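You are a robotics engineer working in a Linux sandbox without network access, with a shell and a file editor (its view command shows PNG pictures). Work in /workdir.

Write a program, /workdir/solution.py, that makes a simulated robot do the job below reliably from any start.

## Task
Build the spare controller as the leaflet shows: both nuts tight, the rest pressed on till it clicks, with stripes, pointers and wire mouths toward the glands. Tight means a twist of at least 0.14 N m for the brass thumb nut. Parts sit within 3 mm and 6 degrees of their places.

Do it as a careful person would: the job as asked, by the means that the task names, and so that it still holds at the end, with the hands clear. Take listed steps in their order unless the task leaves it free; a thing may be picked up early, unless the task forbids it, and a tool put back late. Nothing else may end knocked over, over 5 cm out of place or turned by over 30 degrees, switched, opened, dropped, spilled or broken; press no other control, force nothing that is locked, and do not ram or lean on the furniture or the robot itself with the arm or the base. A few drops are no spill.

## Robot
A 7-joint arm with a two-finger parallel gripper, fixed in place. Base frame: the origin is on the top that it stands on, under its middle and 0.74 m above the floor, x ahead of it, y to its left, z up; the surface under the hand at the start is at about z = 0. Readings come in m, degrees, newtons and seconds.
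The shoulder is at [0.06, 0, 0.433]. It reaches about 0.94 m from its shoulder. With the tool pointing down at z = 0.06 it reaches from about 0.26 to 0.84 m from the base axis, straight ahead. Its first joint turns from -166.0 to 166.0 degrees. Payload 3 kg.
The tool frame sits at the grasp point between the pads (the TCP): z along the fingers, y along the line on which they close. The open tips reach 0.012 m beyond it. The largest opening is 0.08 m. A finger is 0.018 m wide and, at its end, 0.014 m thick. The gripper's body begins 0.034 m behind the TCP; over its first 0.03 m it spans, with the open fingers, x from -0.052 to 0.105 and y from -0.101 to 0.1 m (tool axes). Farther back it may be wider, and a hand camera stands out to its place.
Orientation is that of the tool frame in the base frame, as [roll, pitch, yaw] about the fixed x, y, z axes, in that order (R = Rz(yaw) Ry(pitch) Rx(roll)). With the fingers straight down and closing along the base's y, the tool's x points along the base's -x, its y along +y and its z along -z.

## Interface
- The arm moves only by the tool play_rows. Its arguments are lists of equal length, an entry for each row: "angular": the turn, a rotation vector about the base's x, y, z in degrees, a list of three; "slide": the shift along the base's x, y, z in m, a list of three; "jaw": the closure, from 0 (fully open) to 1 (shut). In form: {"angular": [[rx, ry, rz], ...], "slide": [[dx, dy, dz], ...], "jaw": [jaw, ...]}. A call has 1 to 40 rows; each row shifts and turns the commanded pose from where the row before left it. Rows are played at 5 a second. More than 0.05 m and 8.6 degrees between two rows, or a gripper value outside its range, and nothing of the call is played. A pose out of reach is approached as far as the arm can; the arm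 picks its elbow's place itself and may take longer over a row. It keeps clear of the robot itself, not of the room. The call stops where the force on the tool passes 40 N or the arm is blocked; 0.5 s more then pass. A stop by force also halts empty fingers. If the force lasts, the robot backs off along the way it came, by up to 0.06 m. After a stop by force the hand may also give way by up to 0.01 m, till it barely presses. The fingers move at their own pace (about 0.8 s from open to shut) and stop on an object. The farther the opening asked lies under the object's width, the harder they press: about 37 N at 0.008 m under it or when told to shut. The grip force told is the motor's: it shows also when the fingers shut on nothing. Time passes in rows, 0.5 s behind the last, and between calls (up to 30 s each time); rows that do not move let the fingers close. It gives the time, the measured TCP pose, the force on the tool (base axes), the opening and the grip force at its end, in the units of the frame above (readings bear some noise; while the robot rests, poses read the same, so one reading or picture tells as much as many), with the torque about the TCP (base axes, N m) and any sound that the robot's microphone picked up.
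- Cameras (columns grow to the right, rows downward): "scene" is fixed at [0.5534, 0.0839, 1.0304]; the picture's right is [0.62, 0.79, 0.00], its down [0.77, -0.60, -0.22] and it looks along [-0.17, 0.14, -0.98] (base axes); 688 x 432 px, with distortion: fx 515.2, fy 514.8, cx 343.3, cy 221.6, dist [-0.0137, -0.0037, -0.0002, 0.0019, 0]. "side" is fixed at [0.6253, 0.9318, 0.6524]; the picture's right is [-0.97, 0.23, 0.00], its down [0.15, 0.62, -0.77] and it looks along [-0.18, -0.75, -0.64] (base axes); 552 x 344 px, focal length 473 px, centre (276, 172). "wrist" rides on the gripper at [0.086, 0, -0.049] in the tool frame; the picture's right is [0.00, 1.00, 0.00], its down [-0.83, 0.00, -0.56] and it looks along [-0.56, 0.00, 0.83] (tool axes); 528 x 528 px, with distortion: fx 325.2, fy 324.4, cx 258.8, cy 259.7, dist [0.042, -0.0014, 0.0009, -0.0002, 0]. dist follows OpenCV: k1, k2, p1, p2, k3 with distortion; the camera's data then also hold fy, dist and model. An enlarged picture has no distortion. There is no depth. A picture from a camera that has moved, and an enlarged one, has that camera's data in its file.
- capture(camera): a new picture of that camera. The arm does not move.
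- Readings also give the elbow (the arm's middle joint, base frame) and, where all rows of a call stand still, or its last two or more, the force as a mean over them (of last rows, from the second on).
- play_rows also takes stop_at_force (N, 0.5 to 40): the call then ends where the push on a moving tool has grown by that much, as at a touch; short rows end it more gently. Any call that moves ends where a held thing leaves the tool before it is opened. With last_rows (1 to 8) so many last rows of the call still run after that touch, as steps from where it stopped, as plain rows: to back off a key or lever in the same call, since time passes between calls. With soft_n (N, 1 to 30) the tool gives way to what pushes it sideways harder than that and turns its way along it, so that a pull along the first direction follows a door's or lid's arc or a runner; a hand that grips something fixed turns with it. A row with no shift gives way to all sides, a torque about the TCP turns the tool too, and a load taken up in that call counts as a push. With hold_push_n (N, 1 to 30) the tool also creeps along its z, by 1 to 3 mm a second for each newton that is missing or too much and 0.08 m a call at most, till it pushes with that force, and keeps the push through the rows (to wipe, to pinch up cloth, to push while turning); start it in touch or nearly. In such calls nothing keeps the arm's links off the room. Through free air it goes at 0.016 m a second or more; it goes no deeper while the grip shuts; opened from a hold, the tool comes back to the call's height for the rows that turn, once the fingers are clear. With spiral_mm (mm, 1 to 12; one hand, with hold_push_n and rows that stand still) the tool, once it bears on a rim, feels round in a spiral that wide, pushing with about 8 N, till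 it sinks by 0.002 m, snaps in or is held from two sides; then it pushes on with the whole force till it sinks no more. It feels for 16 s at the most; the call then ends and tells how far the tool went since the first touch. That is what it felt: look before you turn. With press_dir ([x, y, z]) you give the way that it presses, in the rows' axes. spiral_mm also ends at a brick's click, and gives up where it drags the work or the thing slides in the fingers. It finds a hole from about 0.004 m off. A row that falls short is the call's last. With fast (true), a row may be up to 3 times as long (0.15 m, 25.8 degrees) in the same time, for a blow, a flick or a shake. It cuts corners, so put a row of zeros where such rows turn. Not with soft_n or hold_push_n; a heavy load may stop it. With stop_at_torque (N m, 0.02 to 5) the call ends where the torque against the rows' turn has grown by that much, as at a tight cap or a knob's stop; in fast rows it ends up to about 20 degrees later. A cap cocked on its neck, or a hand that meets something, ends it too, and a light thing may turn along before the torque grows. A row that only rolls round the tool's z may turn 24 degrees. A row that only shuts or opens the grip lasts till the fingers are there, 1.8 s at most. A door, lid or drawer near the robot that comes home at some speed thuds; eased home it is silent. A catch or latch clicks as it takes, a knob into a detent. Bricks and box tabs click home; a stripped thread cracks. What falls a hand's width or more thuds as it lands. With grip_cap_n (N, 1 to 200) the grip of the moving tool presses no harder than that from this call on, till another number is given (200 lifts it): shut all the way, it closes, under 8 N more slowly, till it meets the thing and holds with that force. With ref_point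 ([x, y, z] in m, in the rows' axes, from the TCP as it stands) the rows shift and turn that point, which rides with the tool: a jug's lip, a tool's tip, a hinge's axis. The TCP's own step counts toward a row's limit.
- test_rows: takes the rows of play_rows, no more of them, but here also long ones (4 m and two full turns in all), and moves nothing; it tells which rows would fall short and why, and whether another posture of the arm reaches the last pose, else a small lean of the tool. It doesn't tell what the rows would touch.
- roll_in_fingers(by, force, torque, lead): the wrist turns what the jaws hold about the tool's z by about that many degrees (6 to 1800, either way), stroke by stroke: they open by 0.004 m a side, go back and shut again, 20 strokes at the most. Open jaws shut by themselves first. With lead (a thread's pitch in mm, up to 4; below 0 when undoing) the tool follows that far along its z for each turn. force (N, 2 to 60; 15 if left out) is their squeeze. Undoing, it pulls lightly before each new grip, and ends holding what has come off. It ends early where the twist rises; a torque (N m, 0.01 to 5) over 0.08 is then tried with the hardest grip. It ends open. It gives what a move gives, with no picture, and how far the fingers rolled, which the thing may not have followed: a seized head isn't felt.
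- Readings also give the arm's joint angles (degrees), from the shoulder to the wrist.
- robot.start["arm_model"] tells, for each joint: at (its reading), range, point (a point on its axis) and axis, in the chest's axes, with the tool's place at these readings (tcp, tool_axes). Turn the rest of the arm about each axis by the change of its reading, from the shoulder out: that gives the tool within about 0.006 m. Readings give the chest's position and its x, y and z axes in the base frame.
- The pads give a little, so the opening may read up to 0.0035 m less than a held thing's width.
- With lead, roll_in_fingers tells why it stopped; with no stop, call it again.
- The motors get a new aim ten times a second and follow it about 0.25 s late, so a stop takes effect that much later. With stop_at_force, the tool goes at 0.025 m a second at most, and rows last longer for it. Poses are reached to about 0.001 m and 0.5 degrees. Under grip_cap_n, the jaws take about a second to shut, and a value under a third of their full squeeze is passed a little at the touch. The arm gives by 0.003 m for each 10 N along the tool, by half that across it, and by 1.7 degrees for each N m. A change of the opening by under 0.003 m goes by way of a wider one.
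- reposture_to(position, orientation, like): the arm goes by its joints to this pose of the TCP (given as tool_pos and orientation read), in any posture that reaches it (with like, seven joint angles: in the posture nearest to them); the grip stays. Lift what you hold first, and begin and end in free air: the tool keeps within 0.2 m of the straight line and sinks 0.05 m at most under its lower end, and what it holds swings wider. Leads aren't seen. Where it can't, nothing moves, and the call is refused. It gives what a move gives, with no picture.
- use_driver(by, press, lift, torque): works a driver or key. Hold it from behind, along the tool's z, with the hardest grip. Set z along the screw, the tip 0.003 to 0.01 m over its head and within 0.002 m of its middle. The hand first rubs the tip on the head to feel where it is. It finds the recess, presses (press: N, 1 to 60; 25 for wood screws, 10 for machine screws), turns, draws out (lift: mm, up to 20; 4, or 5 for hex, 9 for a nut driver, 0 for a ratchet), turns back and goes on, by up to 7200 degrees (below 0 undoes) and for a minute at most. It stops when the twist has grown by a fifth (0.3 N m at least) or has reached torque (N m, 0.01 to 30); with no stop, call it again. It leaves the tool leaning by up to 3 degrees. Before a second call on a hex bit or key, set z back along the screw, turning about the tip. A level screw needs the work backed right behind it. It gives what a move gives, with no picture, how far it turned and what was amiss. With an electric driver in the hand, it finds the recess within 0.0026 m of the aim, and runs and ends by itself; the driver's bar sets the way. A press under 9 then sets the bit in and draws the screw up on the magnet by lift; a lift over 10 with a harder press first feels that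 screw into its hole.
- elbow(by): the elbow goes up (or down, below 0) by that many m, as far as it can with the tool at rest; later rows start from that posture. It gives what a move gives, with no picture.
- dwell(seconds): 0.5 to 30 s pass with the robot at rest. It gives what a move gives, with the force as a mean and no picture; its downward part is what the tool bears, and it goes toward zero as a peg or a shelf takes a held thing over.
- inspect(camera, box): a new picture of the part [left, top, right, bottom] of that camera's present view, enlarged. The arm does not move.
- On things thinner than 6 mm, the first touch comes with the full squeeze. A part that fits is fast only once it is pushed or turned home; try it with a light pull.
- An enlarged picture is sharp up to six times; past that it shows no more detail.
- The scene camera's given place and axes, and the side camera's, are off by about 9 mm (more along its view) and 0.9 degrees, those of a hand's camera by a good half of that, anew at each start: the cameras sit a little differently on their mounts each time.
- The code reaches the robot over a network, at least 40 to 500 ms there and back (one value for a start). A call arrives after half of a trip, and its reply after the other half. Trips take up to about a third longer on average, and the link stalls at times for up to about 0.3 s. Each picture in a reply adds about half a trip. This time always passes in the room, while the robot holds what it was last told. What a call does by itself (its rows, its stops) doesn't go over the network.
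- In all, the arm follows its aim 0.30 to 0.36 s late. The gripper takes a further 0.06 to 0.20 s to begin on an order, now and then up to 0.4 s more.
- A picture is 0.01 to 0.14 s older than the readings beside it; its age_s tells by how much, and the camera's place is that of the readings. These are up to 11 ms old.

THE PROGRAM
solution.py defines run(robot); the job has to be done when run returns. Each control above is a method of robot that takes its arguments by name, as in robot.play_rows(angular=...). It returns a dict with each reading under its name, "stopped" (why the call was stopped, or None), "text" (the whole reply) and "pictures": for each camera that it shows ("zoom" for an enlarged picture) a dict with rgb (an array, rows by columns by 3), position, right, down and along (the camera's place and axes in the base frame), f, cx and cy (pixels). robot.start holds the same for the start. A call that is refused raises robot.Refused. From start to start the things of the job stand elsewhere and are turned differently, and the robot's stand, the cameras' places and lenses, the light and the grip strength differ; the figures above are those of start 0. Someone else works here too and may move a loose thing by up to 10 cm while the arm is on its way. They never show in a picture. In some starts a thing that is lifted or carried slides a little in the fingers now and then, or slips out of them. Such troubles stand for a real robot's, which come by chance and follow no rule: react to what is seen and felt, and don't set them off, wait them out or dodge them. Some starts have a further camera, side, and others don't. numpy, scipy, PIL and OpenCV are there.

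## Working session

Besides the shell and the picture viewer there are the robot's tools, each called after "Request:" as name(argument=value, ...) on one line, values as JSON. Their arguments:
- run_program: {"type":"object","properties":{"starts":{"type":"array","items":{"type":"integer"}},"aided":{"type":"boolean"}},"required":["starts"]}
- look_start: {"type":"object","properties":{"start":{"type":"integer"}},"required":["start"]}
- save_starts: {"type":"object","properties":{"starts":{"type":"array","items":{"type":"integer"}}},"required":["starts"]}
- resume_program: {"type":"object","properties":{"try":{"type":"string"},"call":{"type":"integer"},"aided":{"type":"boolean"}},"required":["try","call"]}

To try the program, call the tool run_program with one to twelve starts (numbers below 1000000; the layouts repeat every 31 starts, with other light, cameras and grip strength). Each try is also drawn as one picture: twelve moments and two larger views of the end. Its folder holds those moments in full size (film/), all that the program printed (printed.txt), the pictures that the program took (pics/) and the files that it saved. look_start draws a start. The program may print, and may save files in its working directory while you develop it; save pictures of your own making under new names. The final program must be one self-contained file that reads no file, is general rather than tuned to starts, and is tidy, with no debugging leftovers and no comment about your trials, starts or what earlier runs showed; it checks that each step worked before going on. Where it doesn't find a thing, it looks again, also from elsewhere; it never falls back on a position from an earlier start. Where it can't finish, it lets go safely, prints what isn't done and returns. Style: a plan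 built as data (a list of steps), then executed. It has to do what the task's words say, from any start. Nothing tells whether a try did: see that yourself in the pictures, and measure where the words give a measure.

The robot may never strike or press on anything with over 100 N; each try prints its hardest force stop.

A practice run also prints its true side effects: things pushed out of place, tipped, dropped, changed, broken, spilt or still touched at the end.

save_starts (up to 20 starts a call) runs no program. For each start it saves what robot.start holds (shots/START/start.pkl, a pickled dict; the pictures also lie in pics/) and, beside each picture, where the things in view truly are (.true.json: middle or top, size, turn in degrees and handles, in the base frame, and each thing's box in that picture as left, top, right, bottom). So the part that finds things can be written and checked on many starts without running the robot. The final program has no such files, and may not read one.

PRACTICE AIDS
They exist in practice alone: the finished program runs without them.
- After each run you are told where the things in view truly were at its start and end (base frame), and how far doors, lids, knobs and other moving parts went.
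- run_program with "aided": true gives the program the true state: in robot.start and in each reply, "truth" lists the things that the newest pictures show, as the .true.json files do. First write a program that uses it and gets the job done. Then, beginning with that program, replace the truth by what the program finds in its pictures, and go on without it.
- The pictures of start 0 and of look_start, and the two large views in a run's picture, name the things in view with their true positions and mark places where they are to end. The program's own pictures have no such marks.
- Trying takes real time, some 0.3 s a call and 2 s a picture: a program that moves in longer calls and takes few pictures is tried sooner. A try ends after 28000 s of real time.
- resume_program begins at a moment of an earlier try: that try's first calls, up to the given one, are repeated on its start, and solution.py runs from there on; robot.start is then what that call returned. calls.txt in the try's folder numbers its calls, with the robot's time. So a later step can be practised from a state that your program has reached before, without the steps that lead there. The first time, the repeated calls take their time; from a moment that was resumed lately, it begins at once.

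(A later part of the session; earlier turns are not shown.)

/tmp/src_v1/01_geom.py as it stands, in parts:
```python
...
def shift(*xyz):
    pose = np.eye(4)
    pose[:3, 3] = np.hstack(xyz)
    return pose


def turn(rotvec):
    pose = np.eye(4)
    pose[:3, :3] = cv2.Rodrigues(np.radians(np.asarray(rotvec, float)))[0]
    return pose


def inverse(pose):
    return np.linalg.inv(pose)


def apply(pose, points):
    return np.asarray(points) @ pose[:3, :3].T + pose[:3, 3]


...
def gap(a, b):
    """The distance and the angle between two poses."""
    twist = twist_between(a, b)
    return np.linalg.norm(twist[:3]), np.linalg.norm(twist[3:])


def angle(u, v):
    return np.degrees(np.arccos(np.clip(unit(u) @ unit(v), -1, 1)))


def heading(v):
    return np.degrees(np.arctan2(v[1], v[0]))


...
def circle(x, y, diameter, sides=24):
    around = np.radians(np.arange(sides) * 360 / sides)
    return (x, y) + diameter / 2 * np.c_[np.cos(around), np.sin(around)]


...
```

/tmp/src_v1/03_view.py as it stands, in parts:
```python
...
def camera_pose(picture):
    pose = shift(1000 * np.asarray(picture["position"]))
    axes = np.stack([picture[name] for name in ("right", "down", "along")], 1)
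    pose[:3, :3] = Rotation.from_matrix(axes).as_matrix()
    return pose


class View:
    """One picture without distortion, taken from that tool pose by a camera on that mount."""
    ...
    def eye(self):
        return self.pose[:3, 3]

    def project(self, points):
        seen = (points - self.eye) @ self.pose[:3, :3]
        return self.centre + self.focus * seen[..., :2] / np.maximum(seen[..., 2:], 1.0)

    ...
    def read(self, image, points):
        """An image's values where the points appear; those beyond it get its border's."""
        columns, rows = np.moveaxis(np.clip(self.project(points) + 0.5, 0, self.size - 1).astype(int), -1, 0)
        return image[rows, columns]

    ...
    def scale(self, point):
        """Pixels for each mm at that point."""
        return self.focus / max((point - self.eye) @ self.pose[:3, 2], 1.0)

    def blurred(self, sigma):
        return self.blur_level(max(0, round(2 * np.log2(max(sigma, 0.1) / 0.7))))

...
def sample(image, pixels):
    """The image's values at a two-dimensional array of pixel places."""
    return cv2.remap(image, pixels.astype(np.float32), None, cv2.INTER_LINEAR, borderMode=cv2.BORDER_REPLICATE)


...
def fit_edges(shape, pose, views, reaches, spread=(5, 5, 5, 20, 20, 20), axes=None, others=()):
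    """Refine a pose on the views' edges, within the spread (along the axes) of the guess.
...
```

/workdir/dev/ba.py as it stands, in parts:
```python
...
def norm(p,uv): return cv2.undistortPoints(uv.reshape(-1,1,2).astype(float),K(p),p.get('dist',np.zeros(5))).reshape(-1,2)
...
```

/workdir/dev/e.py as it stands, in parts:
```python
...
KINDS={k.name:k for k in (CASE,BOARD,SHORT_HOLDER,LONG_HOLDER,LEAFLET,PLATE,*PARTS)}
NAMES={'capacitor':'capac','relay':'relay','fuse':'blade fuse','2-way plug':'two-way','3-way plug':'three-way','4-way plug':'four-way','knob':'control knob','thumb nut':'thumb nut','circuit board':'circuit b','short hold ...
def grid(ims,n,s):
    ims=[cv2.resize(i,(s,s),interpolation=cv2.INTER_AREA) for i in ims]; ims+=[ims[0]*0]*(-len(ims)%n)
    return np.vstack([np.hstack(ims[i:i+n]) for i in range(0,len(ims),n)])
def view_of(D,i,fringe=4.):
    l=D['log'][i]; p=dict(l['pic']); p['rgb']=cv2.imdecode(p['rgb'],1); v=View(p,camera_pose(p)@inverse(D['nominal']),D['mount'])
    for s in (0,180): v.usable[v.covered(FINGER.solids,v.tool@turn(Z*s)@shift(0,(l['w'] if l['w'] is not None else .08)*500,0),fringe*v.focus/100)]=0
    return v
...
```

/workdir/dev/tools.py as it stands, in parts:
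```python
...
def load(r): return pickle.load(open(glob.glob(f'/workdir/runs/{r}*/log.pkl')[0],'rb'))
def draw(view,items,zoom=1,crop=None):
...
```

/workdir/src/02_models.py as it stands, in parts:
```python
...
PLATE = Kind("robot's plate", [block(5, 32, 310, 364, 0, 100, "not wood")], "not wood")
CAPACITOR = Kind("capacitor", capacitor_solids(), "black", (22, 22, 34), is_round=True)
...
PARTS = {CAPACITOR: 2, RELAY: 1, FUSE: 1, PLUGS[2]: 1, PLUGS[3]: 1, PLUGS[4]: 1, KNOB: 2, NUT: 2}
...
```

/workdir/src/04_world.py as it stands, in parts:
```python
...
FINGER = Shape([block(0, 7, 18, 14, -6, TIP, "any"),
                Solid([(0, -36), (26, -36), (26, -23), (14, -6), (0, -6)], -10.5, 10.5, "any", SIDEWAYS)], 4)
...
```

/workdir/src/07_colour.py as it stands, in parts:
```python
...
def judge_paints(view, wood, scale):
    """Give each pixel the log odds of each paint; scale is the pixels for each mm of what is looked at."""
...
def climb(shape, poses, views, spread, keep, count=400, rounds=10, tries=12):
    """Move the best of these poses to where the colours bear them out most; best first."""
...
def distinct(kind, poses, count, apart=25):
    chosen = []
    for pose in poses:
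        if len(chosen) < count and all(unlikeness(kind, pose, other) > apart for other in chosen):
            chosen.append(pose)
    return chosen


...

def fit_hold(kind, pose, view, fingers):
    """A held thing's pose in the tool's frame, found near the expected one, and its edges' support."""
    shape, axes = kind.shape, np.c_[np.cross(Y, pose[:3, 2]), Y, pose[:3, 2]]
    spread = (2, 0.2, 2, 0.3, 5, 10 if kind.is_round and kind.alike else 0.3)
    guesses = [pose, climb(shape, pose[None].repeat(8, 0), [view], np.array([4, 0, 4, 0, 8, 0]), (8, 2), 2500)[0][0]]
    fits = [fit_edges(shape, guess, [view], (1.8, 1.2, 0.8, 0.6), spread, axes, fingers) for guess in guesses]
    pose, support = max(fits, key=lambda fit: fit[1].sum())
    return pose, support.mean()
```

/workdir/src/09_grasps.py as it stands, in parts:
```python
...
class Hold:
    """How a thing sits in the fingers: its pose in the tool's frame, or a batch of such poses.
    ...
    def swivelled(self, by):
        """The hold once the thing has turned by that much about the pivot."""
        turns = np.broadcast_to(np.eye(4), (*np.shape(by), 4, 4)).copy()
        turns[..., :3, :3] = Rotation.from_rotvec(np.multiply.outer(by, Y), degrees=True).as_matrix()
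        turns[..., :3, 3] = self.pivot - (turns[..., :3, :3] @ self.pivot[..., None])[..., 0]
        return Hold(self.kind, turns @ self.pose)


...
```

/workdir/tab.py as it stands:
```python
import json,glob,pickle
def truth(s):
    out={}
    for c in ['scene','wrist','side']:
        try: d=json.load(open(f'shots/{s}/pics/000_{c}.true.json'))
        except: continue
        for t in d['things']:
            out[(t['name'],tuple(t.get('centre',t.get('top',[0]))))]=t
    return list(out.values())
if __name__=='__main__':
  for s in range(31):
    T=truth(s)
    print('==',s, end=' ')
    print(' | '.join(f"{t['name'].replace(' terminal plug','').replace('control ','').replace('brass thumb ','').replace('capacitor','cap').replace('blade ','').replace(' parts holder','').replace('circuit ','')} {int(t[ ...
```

View /tmp/p.png

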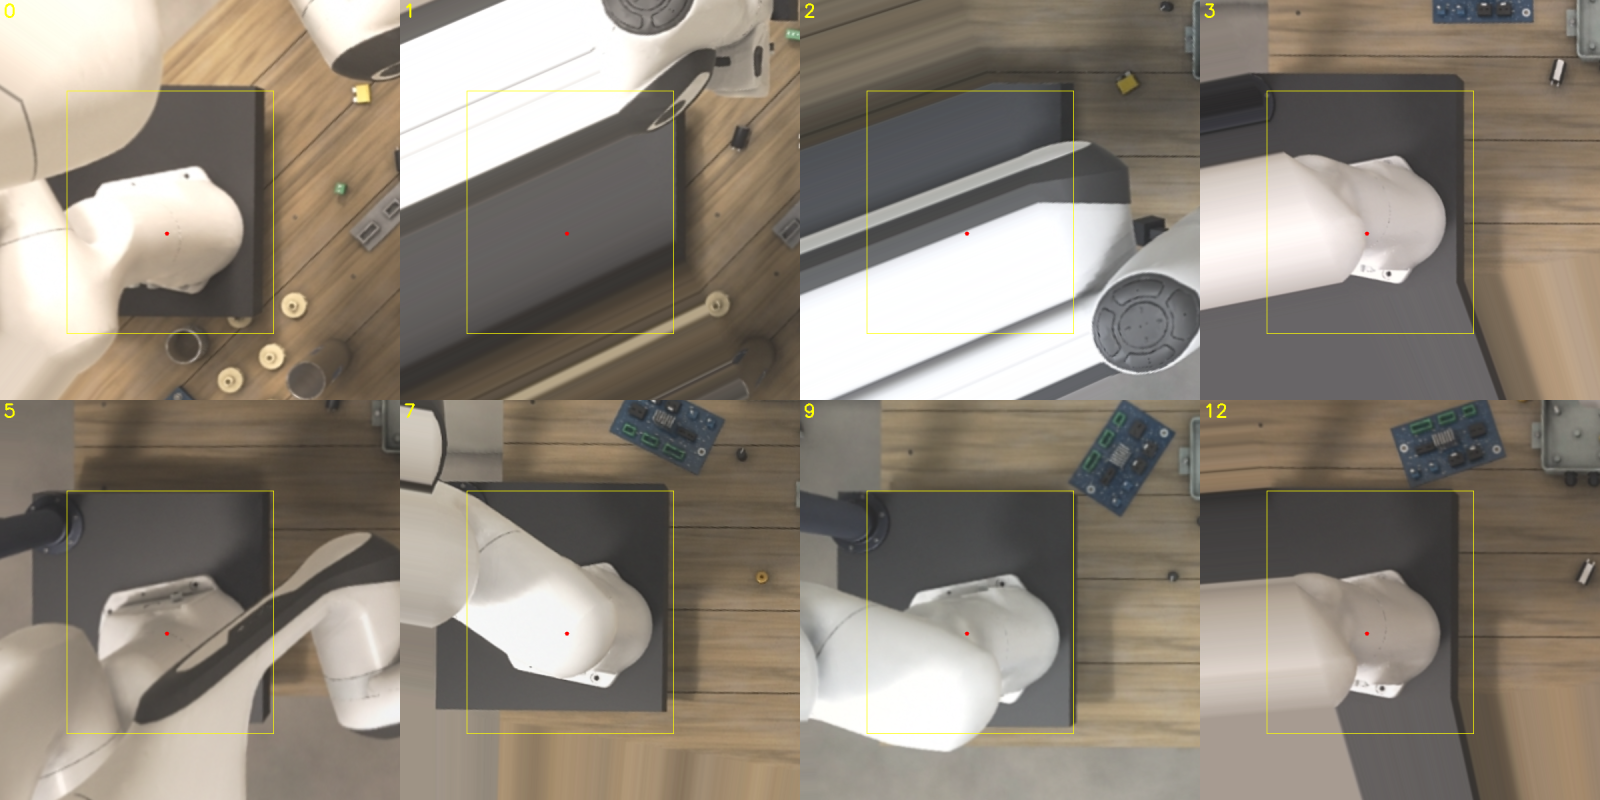

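```bash
cd /workdir/dev; export OMP_NUM_THREADS=1; cat > pl2.py <<'E'
from e import *
ims=[]
for r in ('024_start0','024_start32','024_start33','024_start34'):
    D=load(r); c=[]
    for i,l in enumerate(D['log']):
        p=l['pic']; P=camera_pose(p); q=apply(inverse(P),np.array([[140,200,0],[140,200,100.],[140,120,0]])); u=p['f']*q[:,:2]/q[:,2:]+(p['cx'],p['cy'])
        if (q[:,2]>0).all() and (u>5).all() and (u[:,0]<523).all() and (u[:,1]<400).all(): c.append((np.linalg.norm(u[0]-u[1]),i))
    c.sort(reverse=True); print(r,len(c),c[:3])
    for _,i in c[:1]+c[len(c)//2:len(c)//2+1]:
        v=view_of(D,i); v.rgb=np.uint8(255*(v.rgb/255)**.6); ims.append(draw(v,[(PLATE.shape,np.eye(4))]))
cv2.imwrite('/tmp/p.png',grid(ims,4,450))
E
python3 pl2.py
```

```text
024_start0 8 [(np.float64(51.057226806340154), 239), (np.float64(48.519790085724686), 9), (np.float64(46.24589264261785), 200)]
024_start32 9 [(np.float64(67.21494870667388), 150), (np.float64(64.76898293611339), 151), (np.float64(61.73845030941786), 314)]
024_start33 63 [(np.float64(88.38229403269848), 370), (np.float64(75.045669088937), 470), (np.float64(72.71352808503255), 119)]
024_start34 8 [(np.float64(68.99061712828947), 60), (np.float64(66.52814590277157), 191), (np.float64(64.1625972735169), 110)]
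```

View /tmp/p.png

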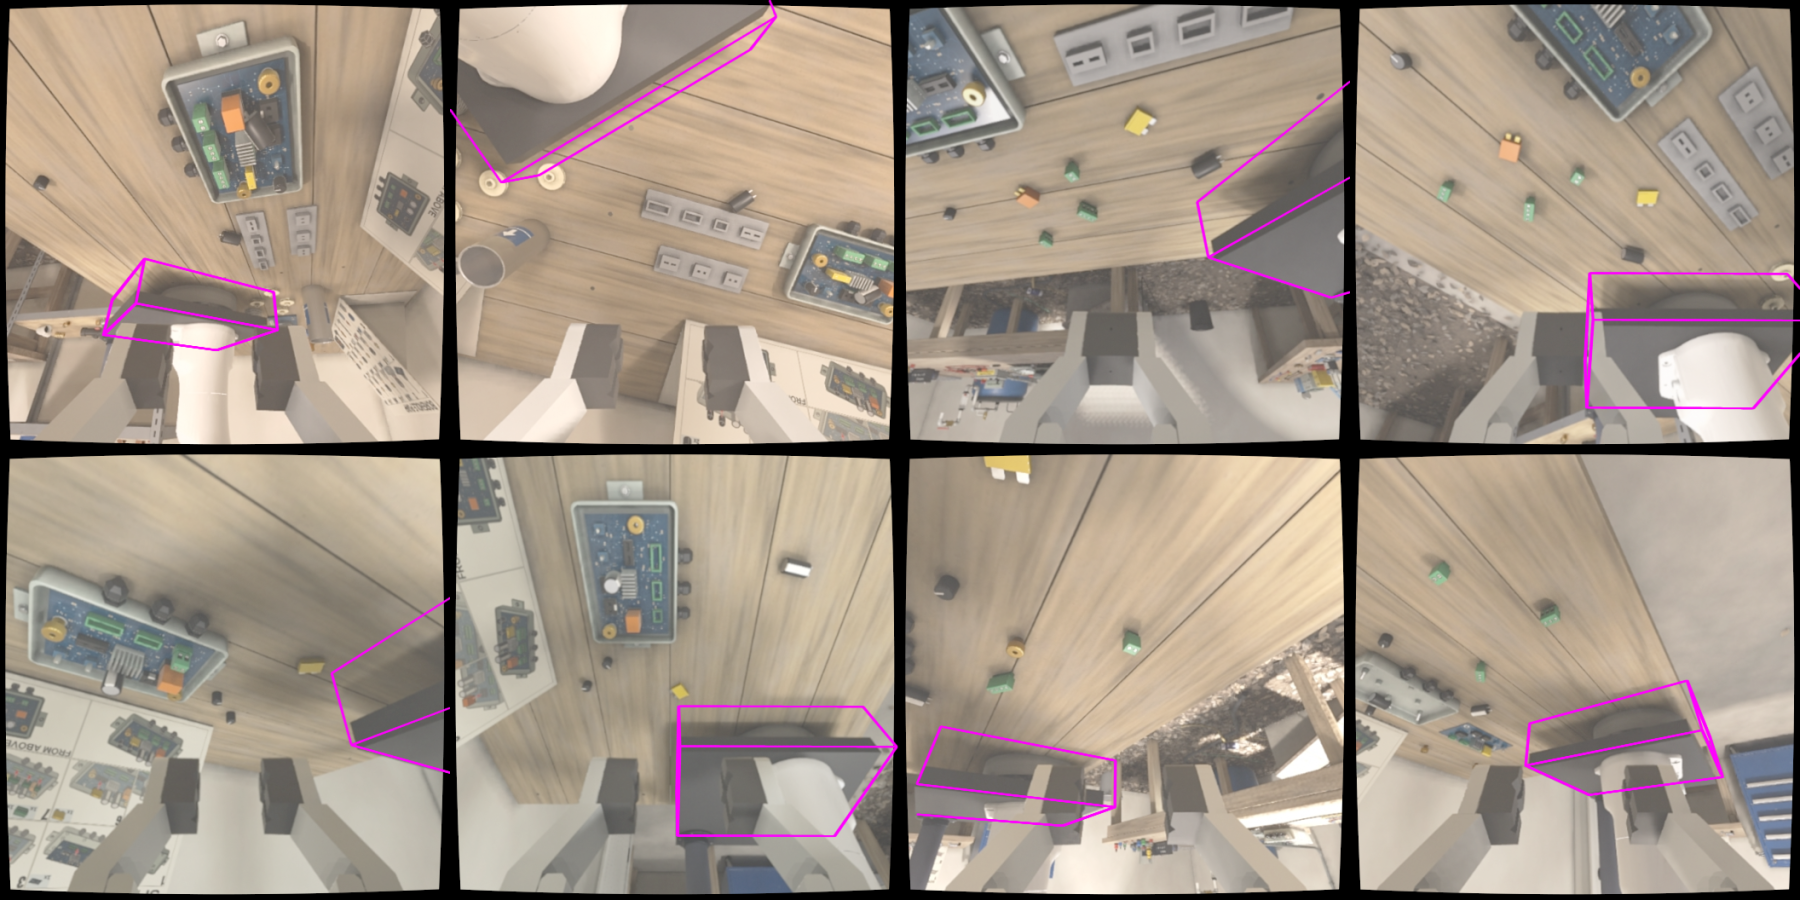

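```bash
cd /workdir; python3 - <<'E'
import json
d=json.load(open('shots/3/pics/000_scene.true.json')); print({k:v for k,v in d.items() if k!='things'}); print(d['things'][1])
from tab import truth
import numpy as np
for s in range(31):
    T=truth(s); H=[t for t in T if 'holder' in t['name']]; L=[t for t in T if 'leaflet' in t['name']]
    c=None
    for h in H:
        a=np.radians(h['yaw']); R=np.array([[np.cos(a),-np.sin(a)],[np.sin(a),np.cos(a)]]); c=np.array(h['centre'][:2])*1000-R@((240,66) if 'short' in h['name'] else (260,-20))
    print(s,len([t for t in T if t not in H+L]),c is not None and (c.round(),H[0]['yaw']),[ (np.round(np.array(l['centre'][:2])*1000),l['yaw']) for l in L][:1])
E
```

```text
{'time_s': 0.0}
{'name': 'capacitor', 'centre': [0.28, 0.248, 0.011], 'size': [0.022, 0.022, 0.041], 'yaw': -15.0, 'tilt': 90, 'foot_top_z': [-0.003, 0.024], 'box': [270, 230, 289, 255]}
0 12 (array([547., 216.]), -135.0) [(array([711.,  16.]), -134.0)]
1 12 (array([548., 216.]), -135.0) []
2 12 (array([410., 284.]), 7.0) []
3 12 (array([353., 411.]), -11.0) [(array([489., 589.]), -2.0)]
4 13 (array([360., 284.]), 14.0) []
5 12 (array([410., 334.]), 0.0) []
6 12 (array([335., 440.]), -90.0) [(array([589., 440.]), -90.0)]
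7 12 False [(array([460., 489.]), 0.0)]
8 12 (array([456., -54.]), -45.0) []
9 12 False [(array([440., 540.]), -2.0)]
10 12 (array([619., 145.]), -135.0) []
11 12 False [(array([315., 584.]), -2.0)]
12 12 (array([360., 335.]), 0.0) [(array([234., 588.]), -3.0)]
13 12 False []
14 13 (array([509.,  69.]), -45.0) []
15 14 (array([505., 101.]), -127.0) [(array([ 724., -119.]), -136.0)]
16 12 (array([ 234., -360.]), -90.0) []
17 12 False [(array([482., 589.]), 0.0)]
18 12 False []
19 12 False []
20 12 (array([456.,  18.]), -45.0) [(array([641., 198.]), -44.0)]
21 12 (array([631., 205.]), -137.0) []
22 12 False [(array([210., 585.]), 3.0)]
23 12 False []
24 13 (array([548., 145.]), -135.0) [(array([718., -46.]), -137.0)]
25 12 False []
26 12 (array([360., 284.]), 20.0) []
27 12 (array([420.,  52.]), -45.0) []
28 12 False []
29 12 False []
30 12 False [(array([379., 546.]), 0.0)]
```

```bash
cd /workdir; sed -n '/STEP both cap/,/STEP fuse/p' runs/024_start34/full.txt | grep -v -e settle -e 'study/' | cut -c1-230 | head -40; cd dev; export OMP_NUM_THREADS=1; python3 - <<'E'
from e import *
D=load('024_start34'); ims=[]
for tgt in ((412,384,19),(653,463,12)):
    c=[]
    for i,l in enumerate(D['log'][:70]):
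        p=l['pic']; q=apply(inverse(camera_pose(p)),np.array(tgt,float)); u=p['f']*q[:2]/q[2]+(p['cx'],p['cy'])
        if q[2]>0 and abs(u-264).max()<200: c.append((p['f']/q[2],i))
    for _,i in sorted(c)[::-1][:3]:
        v=view_of(D,i); ims.append(draw(v,[(KINDS[k].shape,p) for k,p,_ in D['things'] if KINDS[k] in PARTS]))
cv2.imwrite('/tmp/p.png',grid(ims,3,420))
E
```

```text
>> STEP both capacitors
>> grasp capacitor [415. 384.  19.] inf False
>> grasp capacitor [281. 252.  10.] 4.0 lean 90 w 22 bite 7.3 spare 6.0 swivel True
368 927 pick/go 23  [ 76.3 473.6 198.4] F[-0.3, -1.1, -0.8] w28.9 
369 931 pick/go 22  [257.4 380.  107.3] F[0.2, 0.4, 0.1] w28.9 out of reach, approached as far as the arm can: row 16 (row 16: joint 3, 7 at its end (1 is at the shoulder); short by 0.02 m and 6.0 degrees)
370 932 pick/go elbow {'by': 0.3} [257.4 379.9 107.2] F[-0.4, -0.3, 1.0] w28.9 out of reach, approached as far as the arm can: row 1
371 933 pick 1 {'grip_cap_n': 200} [257.4 379.9 107.2] F[0.0, -0.5, -0.2] w34.1 mean force: [-0.08, 0.04, -0.18]
>> confirm capacitor True [ 0.4 -0.4  0.   0.  -0.  -0.1] 0.45 1.31 err [ 0.4 -0.2 -1.1] yaw 0 tilt 90/90
373 935 pick/come_down 9 {'stop_at_force': 5} [258.1 381.6  98.3] F[-0.7, 0.1, 0.0] w34.1 out of reach, approached as far as the arm can: row 4 (row 4: joint 3, 7 at its end (1 is at the shoulder); short by 0.005 m and 1.0 degrees
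374 937 recover/go 5  [257.7 380.8 161.5] F[-0.1, -0.1, -0.3] w34.1 
375 943 recover/go 25  [332.7 483.5 368.6] F[0.5, -0.3, -0.8] w34.1 mean force: [0.18, 0.02, 0.03]
376 944 recover/go elbow {'by': 0.3} [332.9 483.3 368.2] F[-1.1, 0.0, 0.9] w34.1 out of reach, approached as far as the arm can: row 1
378 947 recover/go 23  [299.9 597.8 426.3] F[0.3, -0.9, 0.1] w34.1 stopped in row 9: the force on the tool passed its limit at 40 N (the readings are from after the stop); the commanded pose is now the measured one
>> GIVEN UP both capacitors
379 950 recover/go 10  [299.7 596.9 565.3] F[-0.8, 0.2, -0.1] w34.1 
380 955 recover/go 20  [334.1 501.1 316.3] F[-0.6, 0.4, -0.9] w34.1 mean force: [0.57, 0.49, -0.02]
381 956 recover/go elbow {'by': 0.3} [334.1 501.  316.5] F[0.0, -0.5, 0.1] w34.1 out of reach, approached as far as the arm can: row 1
383 961 recover/go 19  [202.4 563.7 315.8] F[0.9, 0.2, -0.3] w34.1 mean force: [-0.35, 0.42, 0.35]
384 962 recover/go elbow {'by': 0.3} [202.5 563.7 315.8] F[-0.5, -0.1, 0.1] w34.1 out of reach, approached as far as the arm can: row 1
386 966 recover/go 14  [ 92.4 476.3 205. ] F[-0.4, -0.5, 0.0] w34.1 mean force: [0.21, -0.17, 0.02]
387 968 recover/go elbow {'by': 0.3} [ 92.4 476.3 205. ] F[0.1, 0.1, 0.9] w34.1 out of reach, approached as far as the arm can: row 1
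389 975 recover/go 33  [471.  520.8 274.9] F[0.4, 0.7, -0.2] w34.1 mean force: [-0.15, -0.11, 0.09]
390 977 recover/go elbow {'by': 0.3} [471.2 520.8 276. ] F[0.8, -0.5, 0.9] w34.1 out of reach, approached as far as the arm can: row 1
>> STEP relay
>> grasp relay [657. 465.  11.] inf False
392 980 recover/go 6  [538.  445.1 317.1] F[0.5, -0.5, -1.1] w34.1 mean force: [0.06, -0.09, 0.4]
394 983 recover/go 9  [392.2 566.1 319.6] F[-0.7, -0.8, 1.5] w34.1 mean force: [-0.29, 0.08, 0.0]
396 990 recover/go 26  [394.5 348.8 274.5] F[-0.8, -0.5, 0.1] w34.1 mean force: [-0.01, -0.38, 0.17]
398 993 recover/go 10  [591.2 312.2 204.3] F[-0.2, -0.1, -0.8] w34.1 mean force: [0.13, -0.06, -0.26]
>> grasp relay [657. 465.  11.] inf False
>> GIVEN UP relay
400 997 recover/go 9  [610.4 212.3 316.9] F[-0.1, -0.8, 0.3] w34.1 mean force: [0.29, -0.16, 0.29]
402 1000 recover/go 13  [609.8 412.4 316. ] F[0.3, -0.6, 0.8] w34.1 mean force: [0.15, 0.29, 0.17]
404 1006 recover/go 24  [590.7  71.8 204.6] F[-0.1, 0.4, 0.1] w34.1 mean force: [0.01, -0.36, -0.45]
406 1010 recover/go 14  [494.4 344.  316.5] F[-0.3, -0.2, -0.2] w34.1 mean force: [-0.36, 0.16, -0.01]
>> STEP fuse
```

View /tmp/p.png

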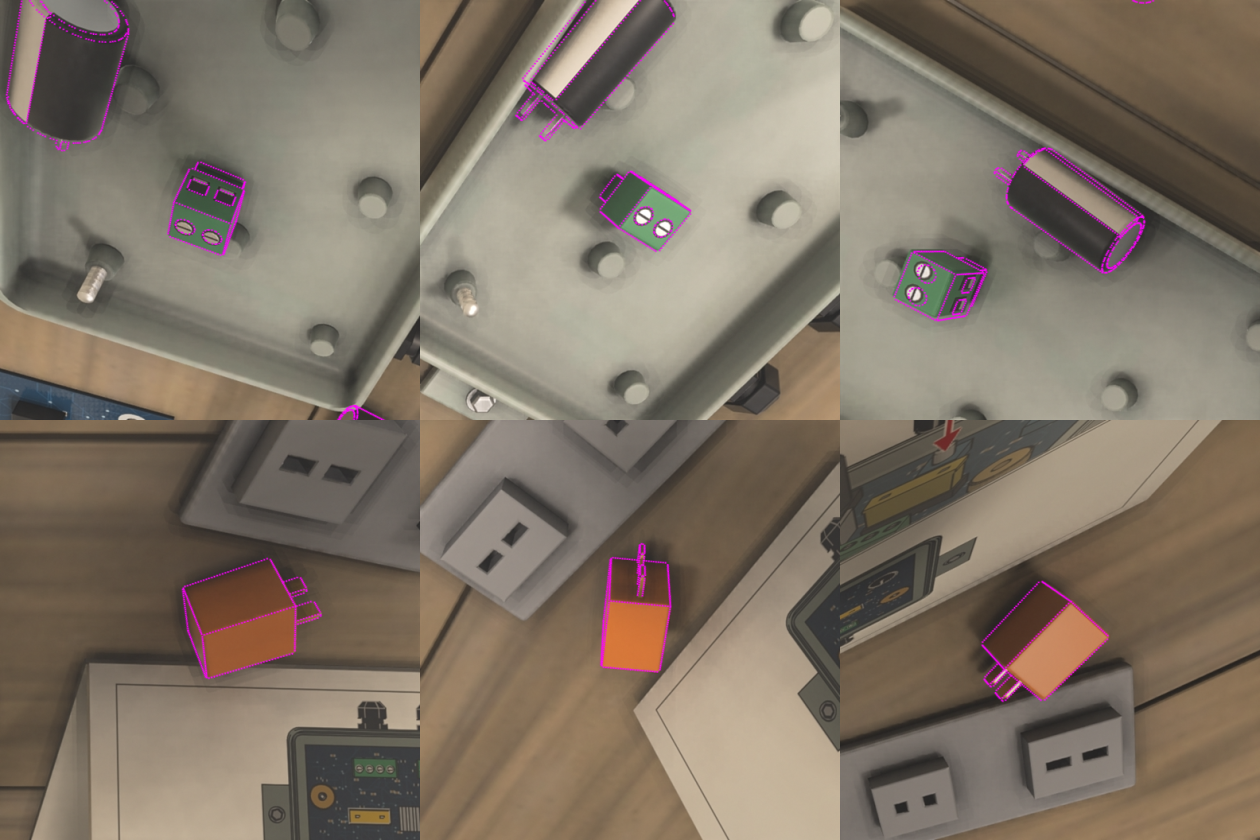

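```bash
cd /workdir/dev; export OMP_NUM_THREADS=1; grep -c 'out of reach.*joint' ../runs/024*/full.txt; grep 'out of reach' ../runs/024*/full.txt | grep -v elbow | cut -c9-250 | head -20; python3 - <<'E'
from e import *
D=load('024_start34'); ims=[]; print([ (k,p[:3,3].round()) for k,p,_ in D['things'] if k in('case','leaflet')])
tgt=np.array((300,680,480.)); c=[]
for i,l in enumerate(D['log']):
    p=l['pic']; q=apply(inverse(camera_pose(p)),tgt-(0,0,200)); u=p['f']*q[:2]/q[2]+(p['cx'],p['cy'])
    if q[2]>0 and abs(u-264).max()<250 and p['f']<400: c.append((abs(u-264).max(),i))
print(len(c))
for _,i in sorted(c)[:3]: ims.append(view_of(D,i).rgb[:,:,::-1])
st=pickle.load(open('/workdir/shots/3/start.pkl','rb'))
for k,p in st['pictures'].items(): ims.append(p['rgb'][:,:,::-1]); print(k,p['position'])
cv2.imwrite('/tmp/p.png',grid(ims,3,450))
E
```

```text
../runs/024_start0/full.txt:0
../runs/024_start32/full.txt:0
../runs/024_start33/full.txt:0
../runs/024_start34/full.txt:2
024_start33/full.txt:338 1299 recover/study/go 36  [184.7 163.5 155.4] F[0.1, -0.5, 0.2] w0.0 out of reach, approached as far as the arm can: row 32 (row 32: the arm would meet the robot's body; short by 0.008 m and 2.0 degrees)
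024_start33/full.txt:654 2093 recover/study/go 36  [186.7 163.3 153.7] F[0.0, -0.5, 0.5] w0.1 out of reach, approached as far as the arm can: row 32 (row 32: the arm would meet the robot's body; short by 0.008 m and 2.0 degrees)
024_start34/full.txt:365 917 recover/go 14  [-124.   385.7  291.2] F[-0.1, -0.9, 0.2] w28.9 out of reach, approached as far as the arm can: row 8 (row 8: the arm would meet the robot's body; short by 0.015 m and 5.0 degrees)
024_start34/full.txt:369 931 pick/go 22  [257.4 380.  107.3] F[0.2, 0.4, 0.1] w28.9 out of reach, approached as far as the arm can: row 16 (row 16: joint 3, 7 at its end (1 is at the shoulder); short by 0.02 m and 6.0 degrees)
024_start34/full.txt:373 935 pick/come_down 9 {'stop_at_force': 5} [258.1 381.6  98.3] F[-0.7, 0.1, 0.0] w34.1 out of reach, approached as far as the arm can: row 4 (row 4: joint 3, 7 at its end (1 is at the shoulder); short by 0.005 m and 1.
[('case', array([410., 335.,   0.])), ('leaflet', array([488., 497.,   0.]))]
8
scene [ 0.45 -0.06  0.95]
wrist [0.21 0.38 0.34]
side [ 1.08 -0.21  1.01]
```

View /tmp/p.png

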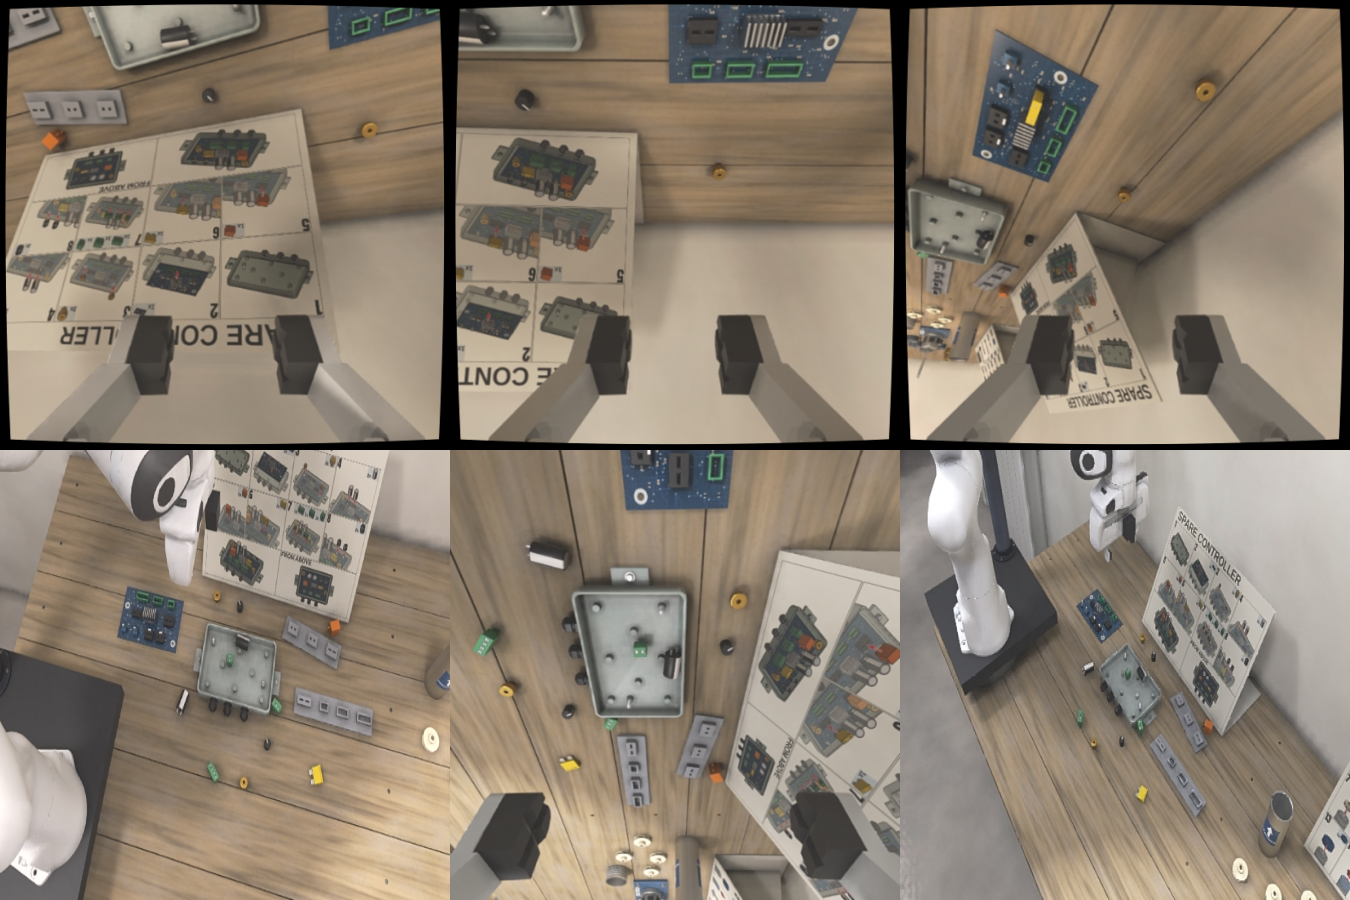

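View /workdir/runs/024_start34/film.png

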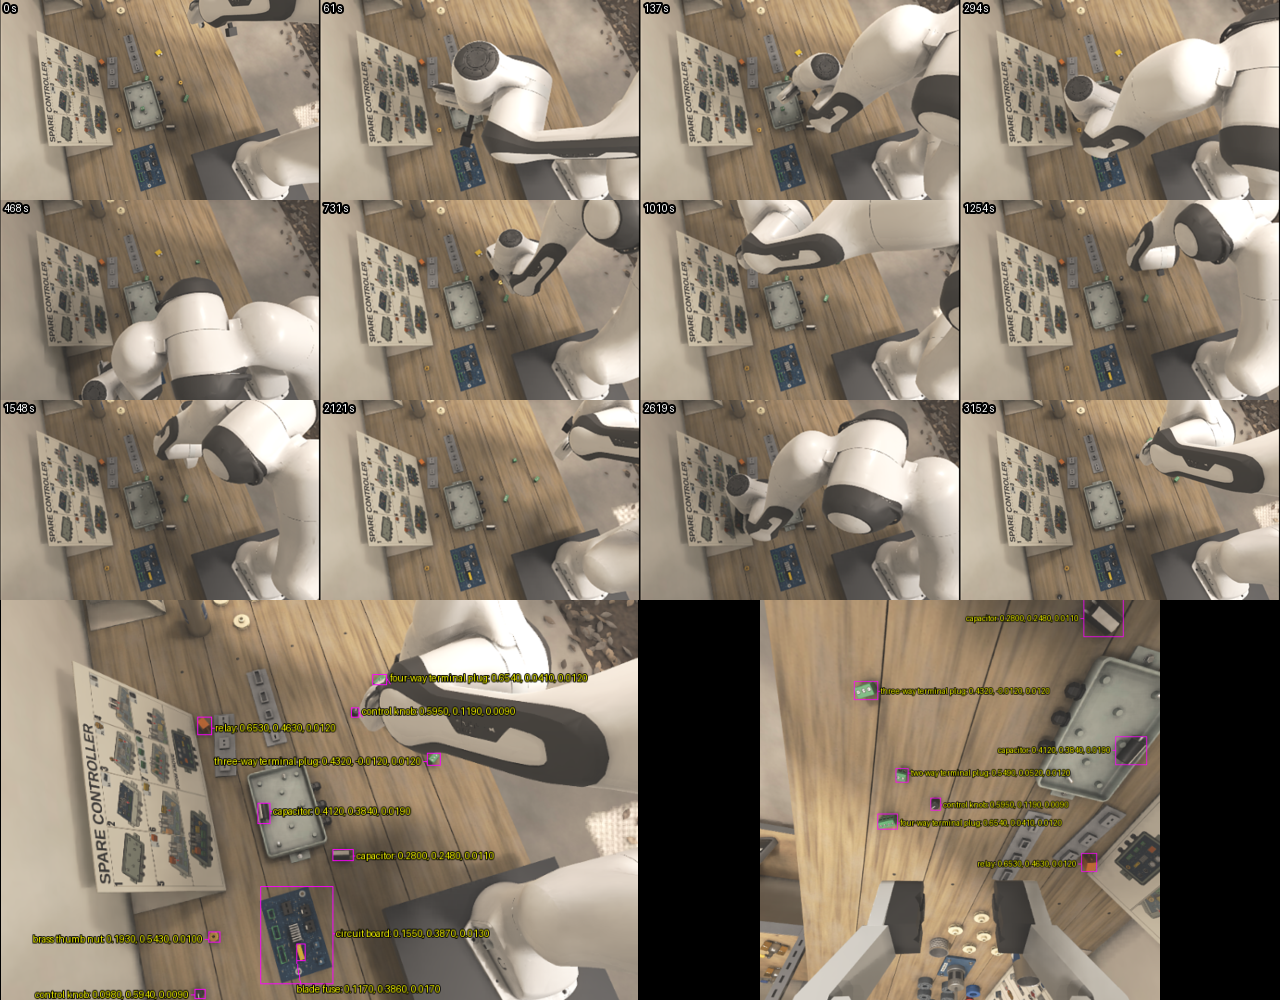

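```bash
cd /workdir; python3 - <<'E'
p='src/07_colour.py'; s=open(p).read()
s=s[:s.index('def fit_hold(')]+'''def find_stripe(pose, view):
    """A capacitor's pose spun to where a view shows the stripe on its top, if it shows it plainly."""
    spins = np.arange(0, 360, 2)
    rings = np.array([np.c_[circle(0, 0, diameter, len(spins)), np.full(len(spins), 33.9)] for diameter in (19.4, 20.2, 21)])
    light = np.log(sample(view.blurred(0.7), view.project(apply(pose, rings))).mean(2).min(0) + 4)
    light = np.clip(light - np.median(light), 0, 0.4)
    window = (np.abs(spins - 180) < 26) - 0.5 * (np.abs(spins - 180) < 52)
    contrasts = np.array([np.roll(window, k - len(spins) // 2) @ light for k in range(len(spins))]) / 13
    return pose @ turn(Z * (spins[contrasts.argmax()] + 90)), contrasts.max()


def fit_hold(kind, guesses, view, fingers):
    """A held thing's pose in the tool's frame, found from these guesses, and its edges' support."""
    shape, fits = kind.shape, []
    moved = climb(shape, guesses.repeat(4, 0), [view], np.array([4, 0, 4, 0, 8, 0]), (24, 6), 2500)[0]
    for guess in [*distinct(kind, moved, 3, 10), *guesses]:
        axes = np.c_[np.cross(Y, guess[:3, 2]), Y, guess[:3, 2]]
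        spread = (3, 0.2, 3, 0.3, 6, 2 if kind.is_round and kind.alike else 0.3)
        fits.append(fit_edges(shape, guess, [view], (2.5, 1.6, 1.0, 0.6), spread, axes, fingers))
    pose, support = max(fits, key=lambda fit: (fit[1] - 0.15).sum())
    return pose, support.mean()
'''
open(p,'w').write(s)
E
cd dev; cat > h2.py <<'E'
from e import *
only=os.environ.get('K'); ims=[]
for r in sys.argv[1:]:
    D=load(r); print('==',r)
    for i,l in enumerate(D['log']):
        if 'examine' in l['tag'] and (not only or l['load'][0] in only.split(',')):
            k=KINDS[l['load'][0]]; v=view_of(D,i,-100) if 0 else None
            p=dict(l['pic']); p['rgb']=cv2.imdecode(p['rgb'],1); v=View(p,camera_pose(p)@inverse(D['nominal']),D['mount']); T=v.tool
            h=Hold(k,l['load'][1]); c=apply(T@h.pose,k.shape.middle); judge_paints(v,D['wood'],v.scale(c)); v.pose=D['mount']
            t=min([t for t in l['truth'] if NAMES[k.name] in t['name']],key=lambda t:np.linalg.norm(np.array(t['centre'])*1000-c))
            F=[(FINGER,turn(Z*s)@shift(0,l['w']*500,0)) for s in (0,180)]
            t0=time.time(); P,s=fit_hold(k,h.pose[None],v,F); wide=''
            if s<.3:
                G=np.array([shift(x,0,z)@q for q in h.swivelled(h.lean-np.arange(-15,106,15)).pose for x,z in((0,0),(3,2),(-2,-3))]); P,s=fit_hold(k,G,v,F); wide='wide'
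            ex=''
            if k is CAPACITOR:
                Q,con=find_stripe(P,v); ex=f"stripe {gap(P,Q)[1]:.0f} con {con:.2f} yaw {(heading((T@Q)[:3,0])-t['yaw']+180)%360-180:.0f}"
            W=T@P; print(l['n'],k.name,round(s,2),'err',(apply(W,k.shape.middle)-np.array(t['centre'])*1000).round(1),f"tilt {angle(W[:3,2],Z):.0f}/{t['tilt']} yaw {(heading(W[:3,0])-t['yaw']+180)%360-180:.0f}",wide,ex,f"{time.time()-t0:.1f}s")
            ims.append(draw(v,[(k.shape,P)]))
cv2.imwrite('/tmp/p.png',grid(ims[:20],5,320))
E
export OMP_NUM_THREADS=1; K="capacitor,3-way plug,knob" python3 h2.py 024_start0 024_start32 024_start33
```

```text
== 024_start0Traceback (most recent call last):
  File "/workdir/dev/h2.py", line 11, in <module>
    F=[(FINGER,turn(Z*s)@shift(0,l['w']*500,0)) for s in (0,180)]
                                 ~~~~~~^~~~
TypeError: unsupported operand type(s) for *: 'NoneType' and 'int'
```

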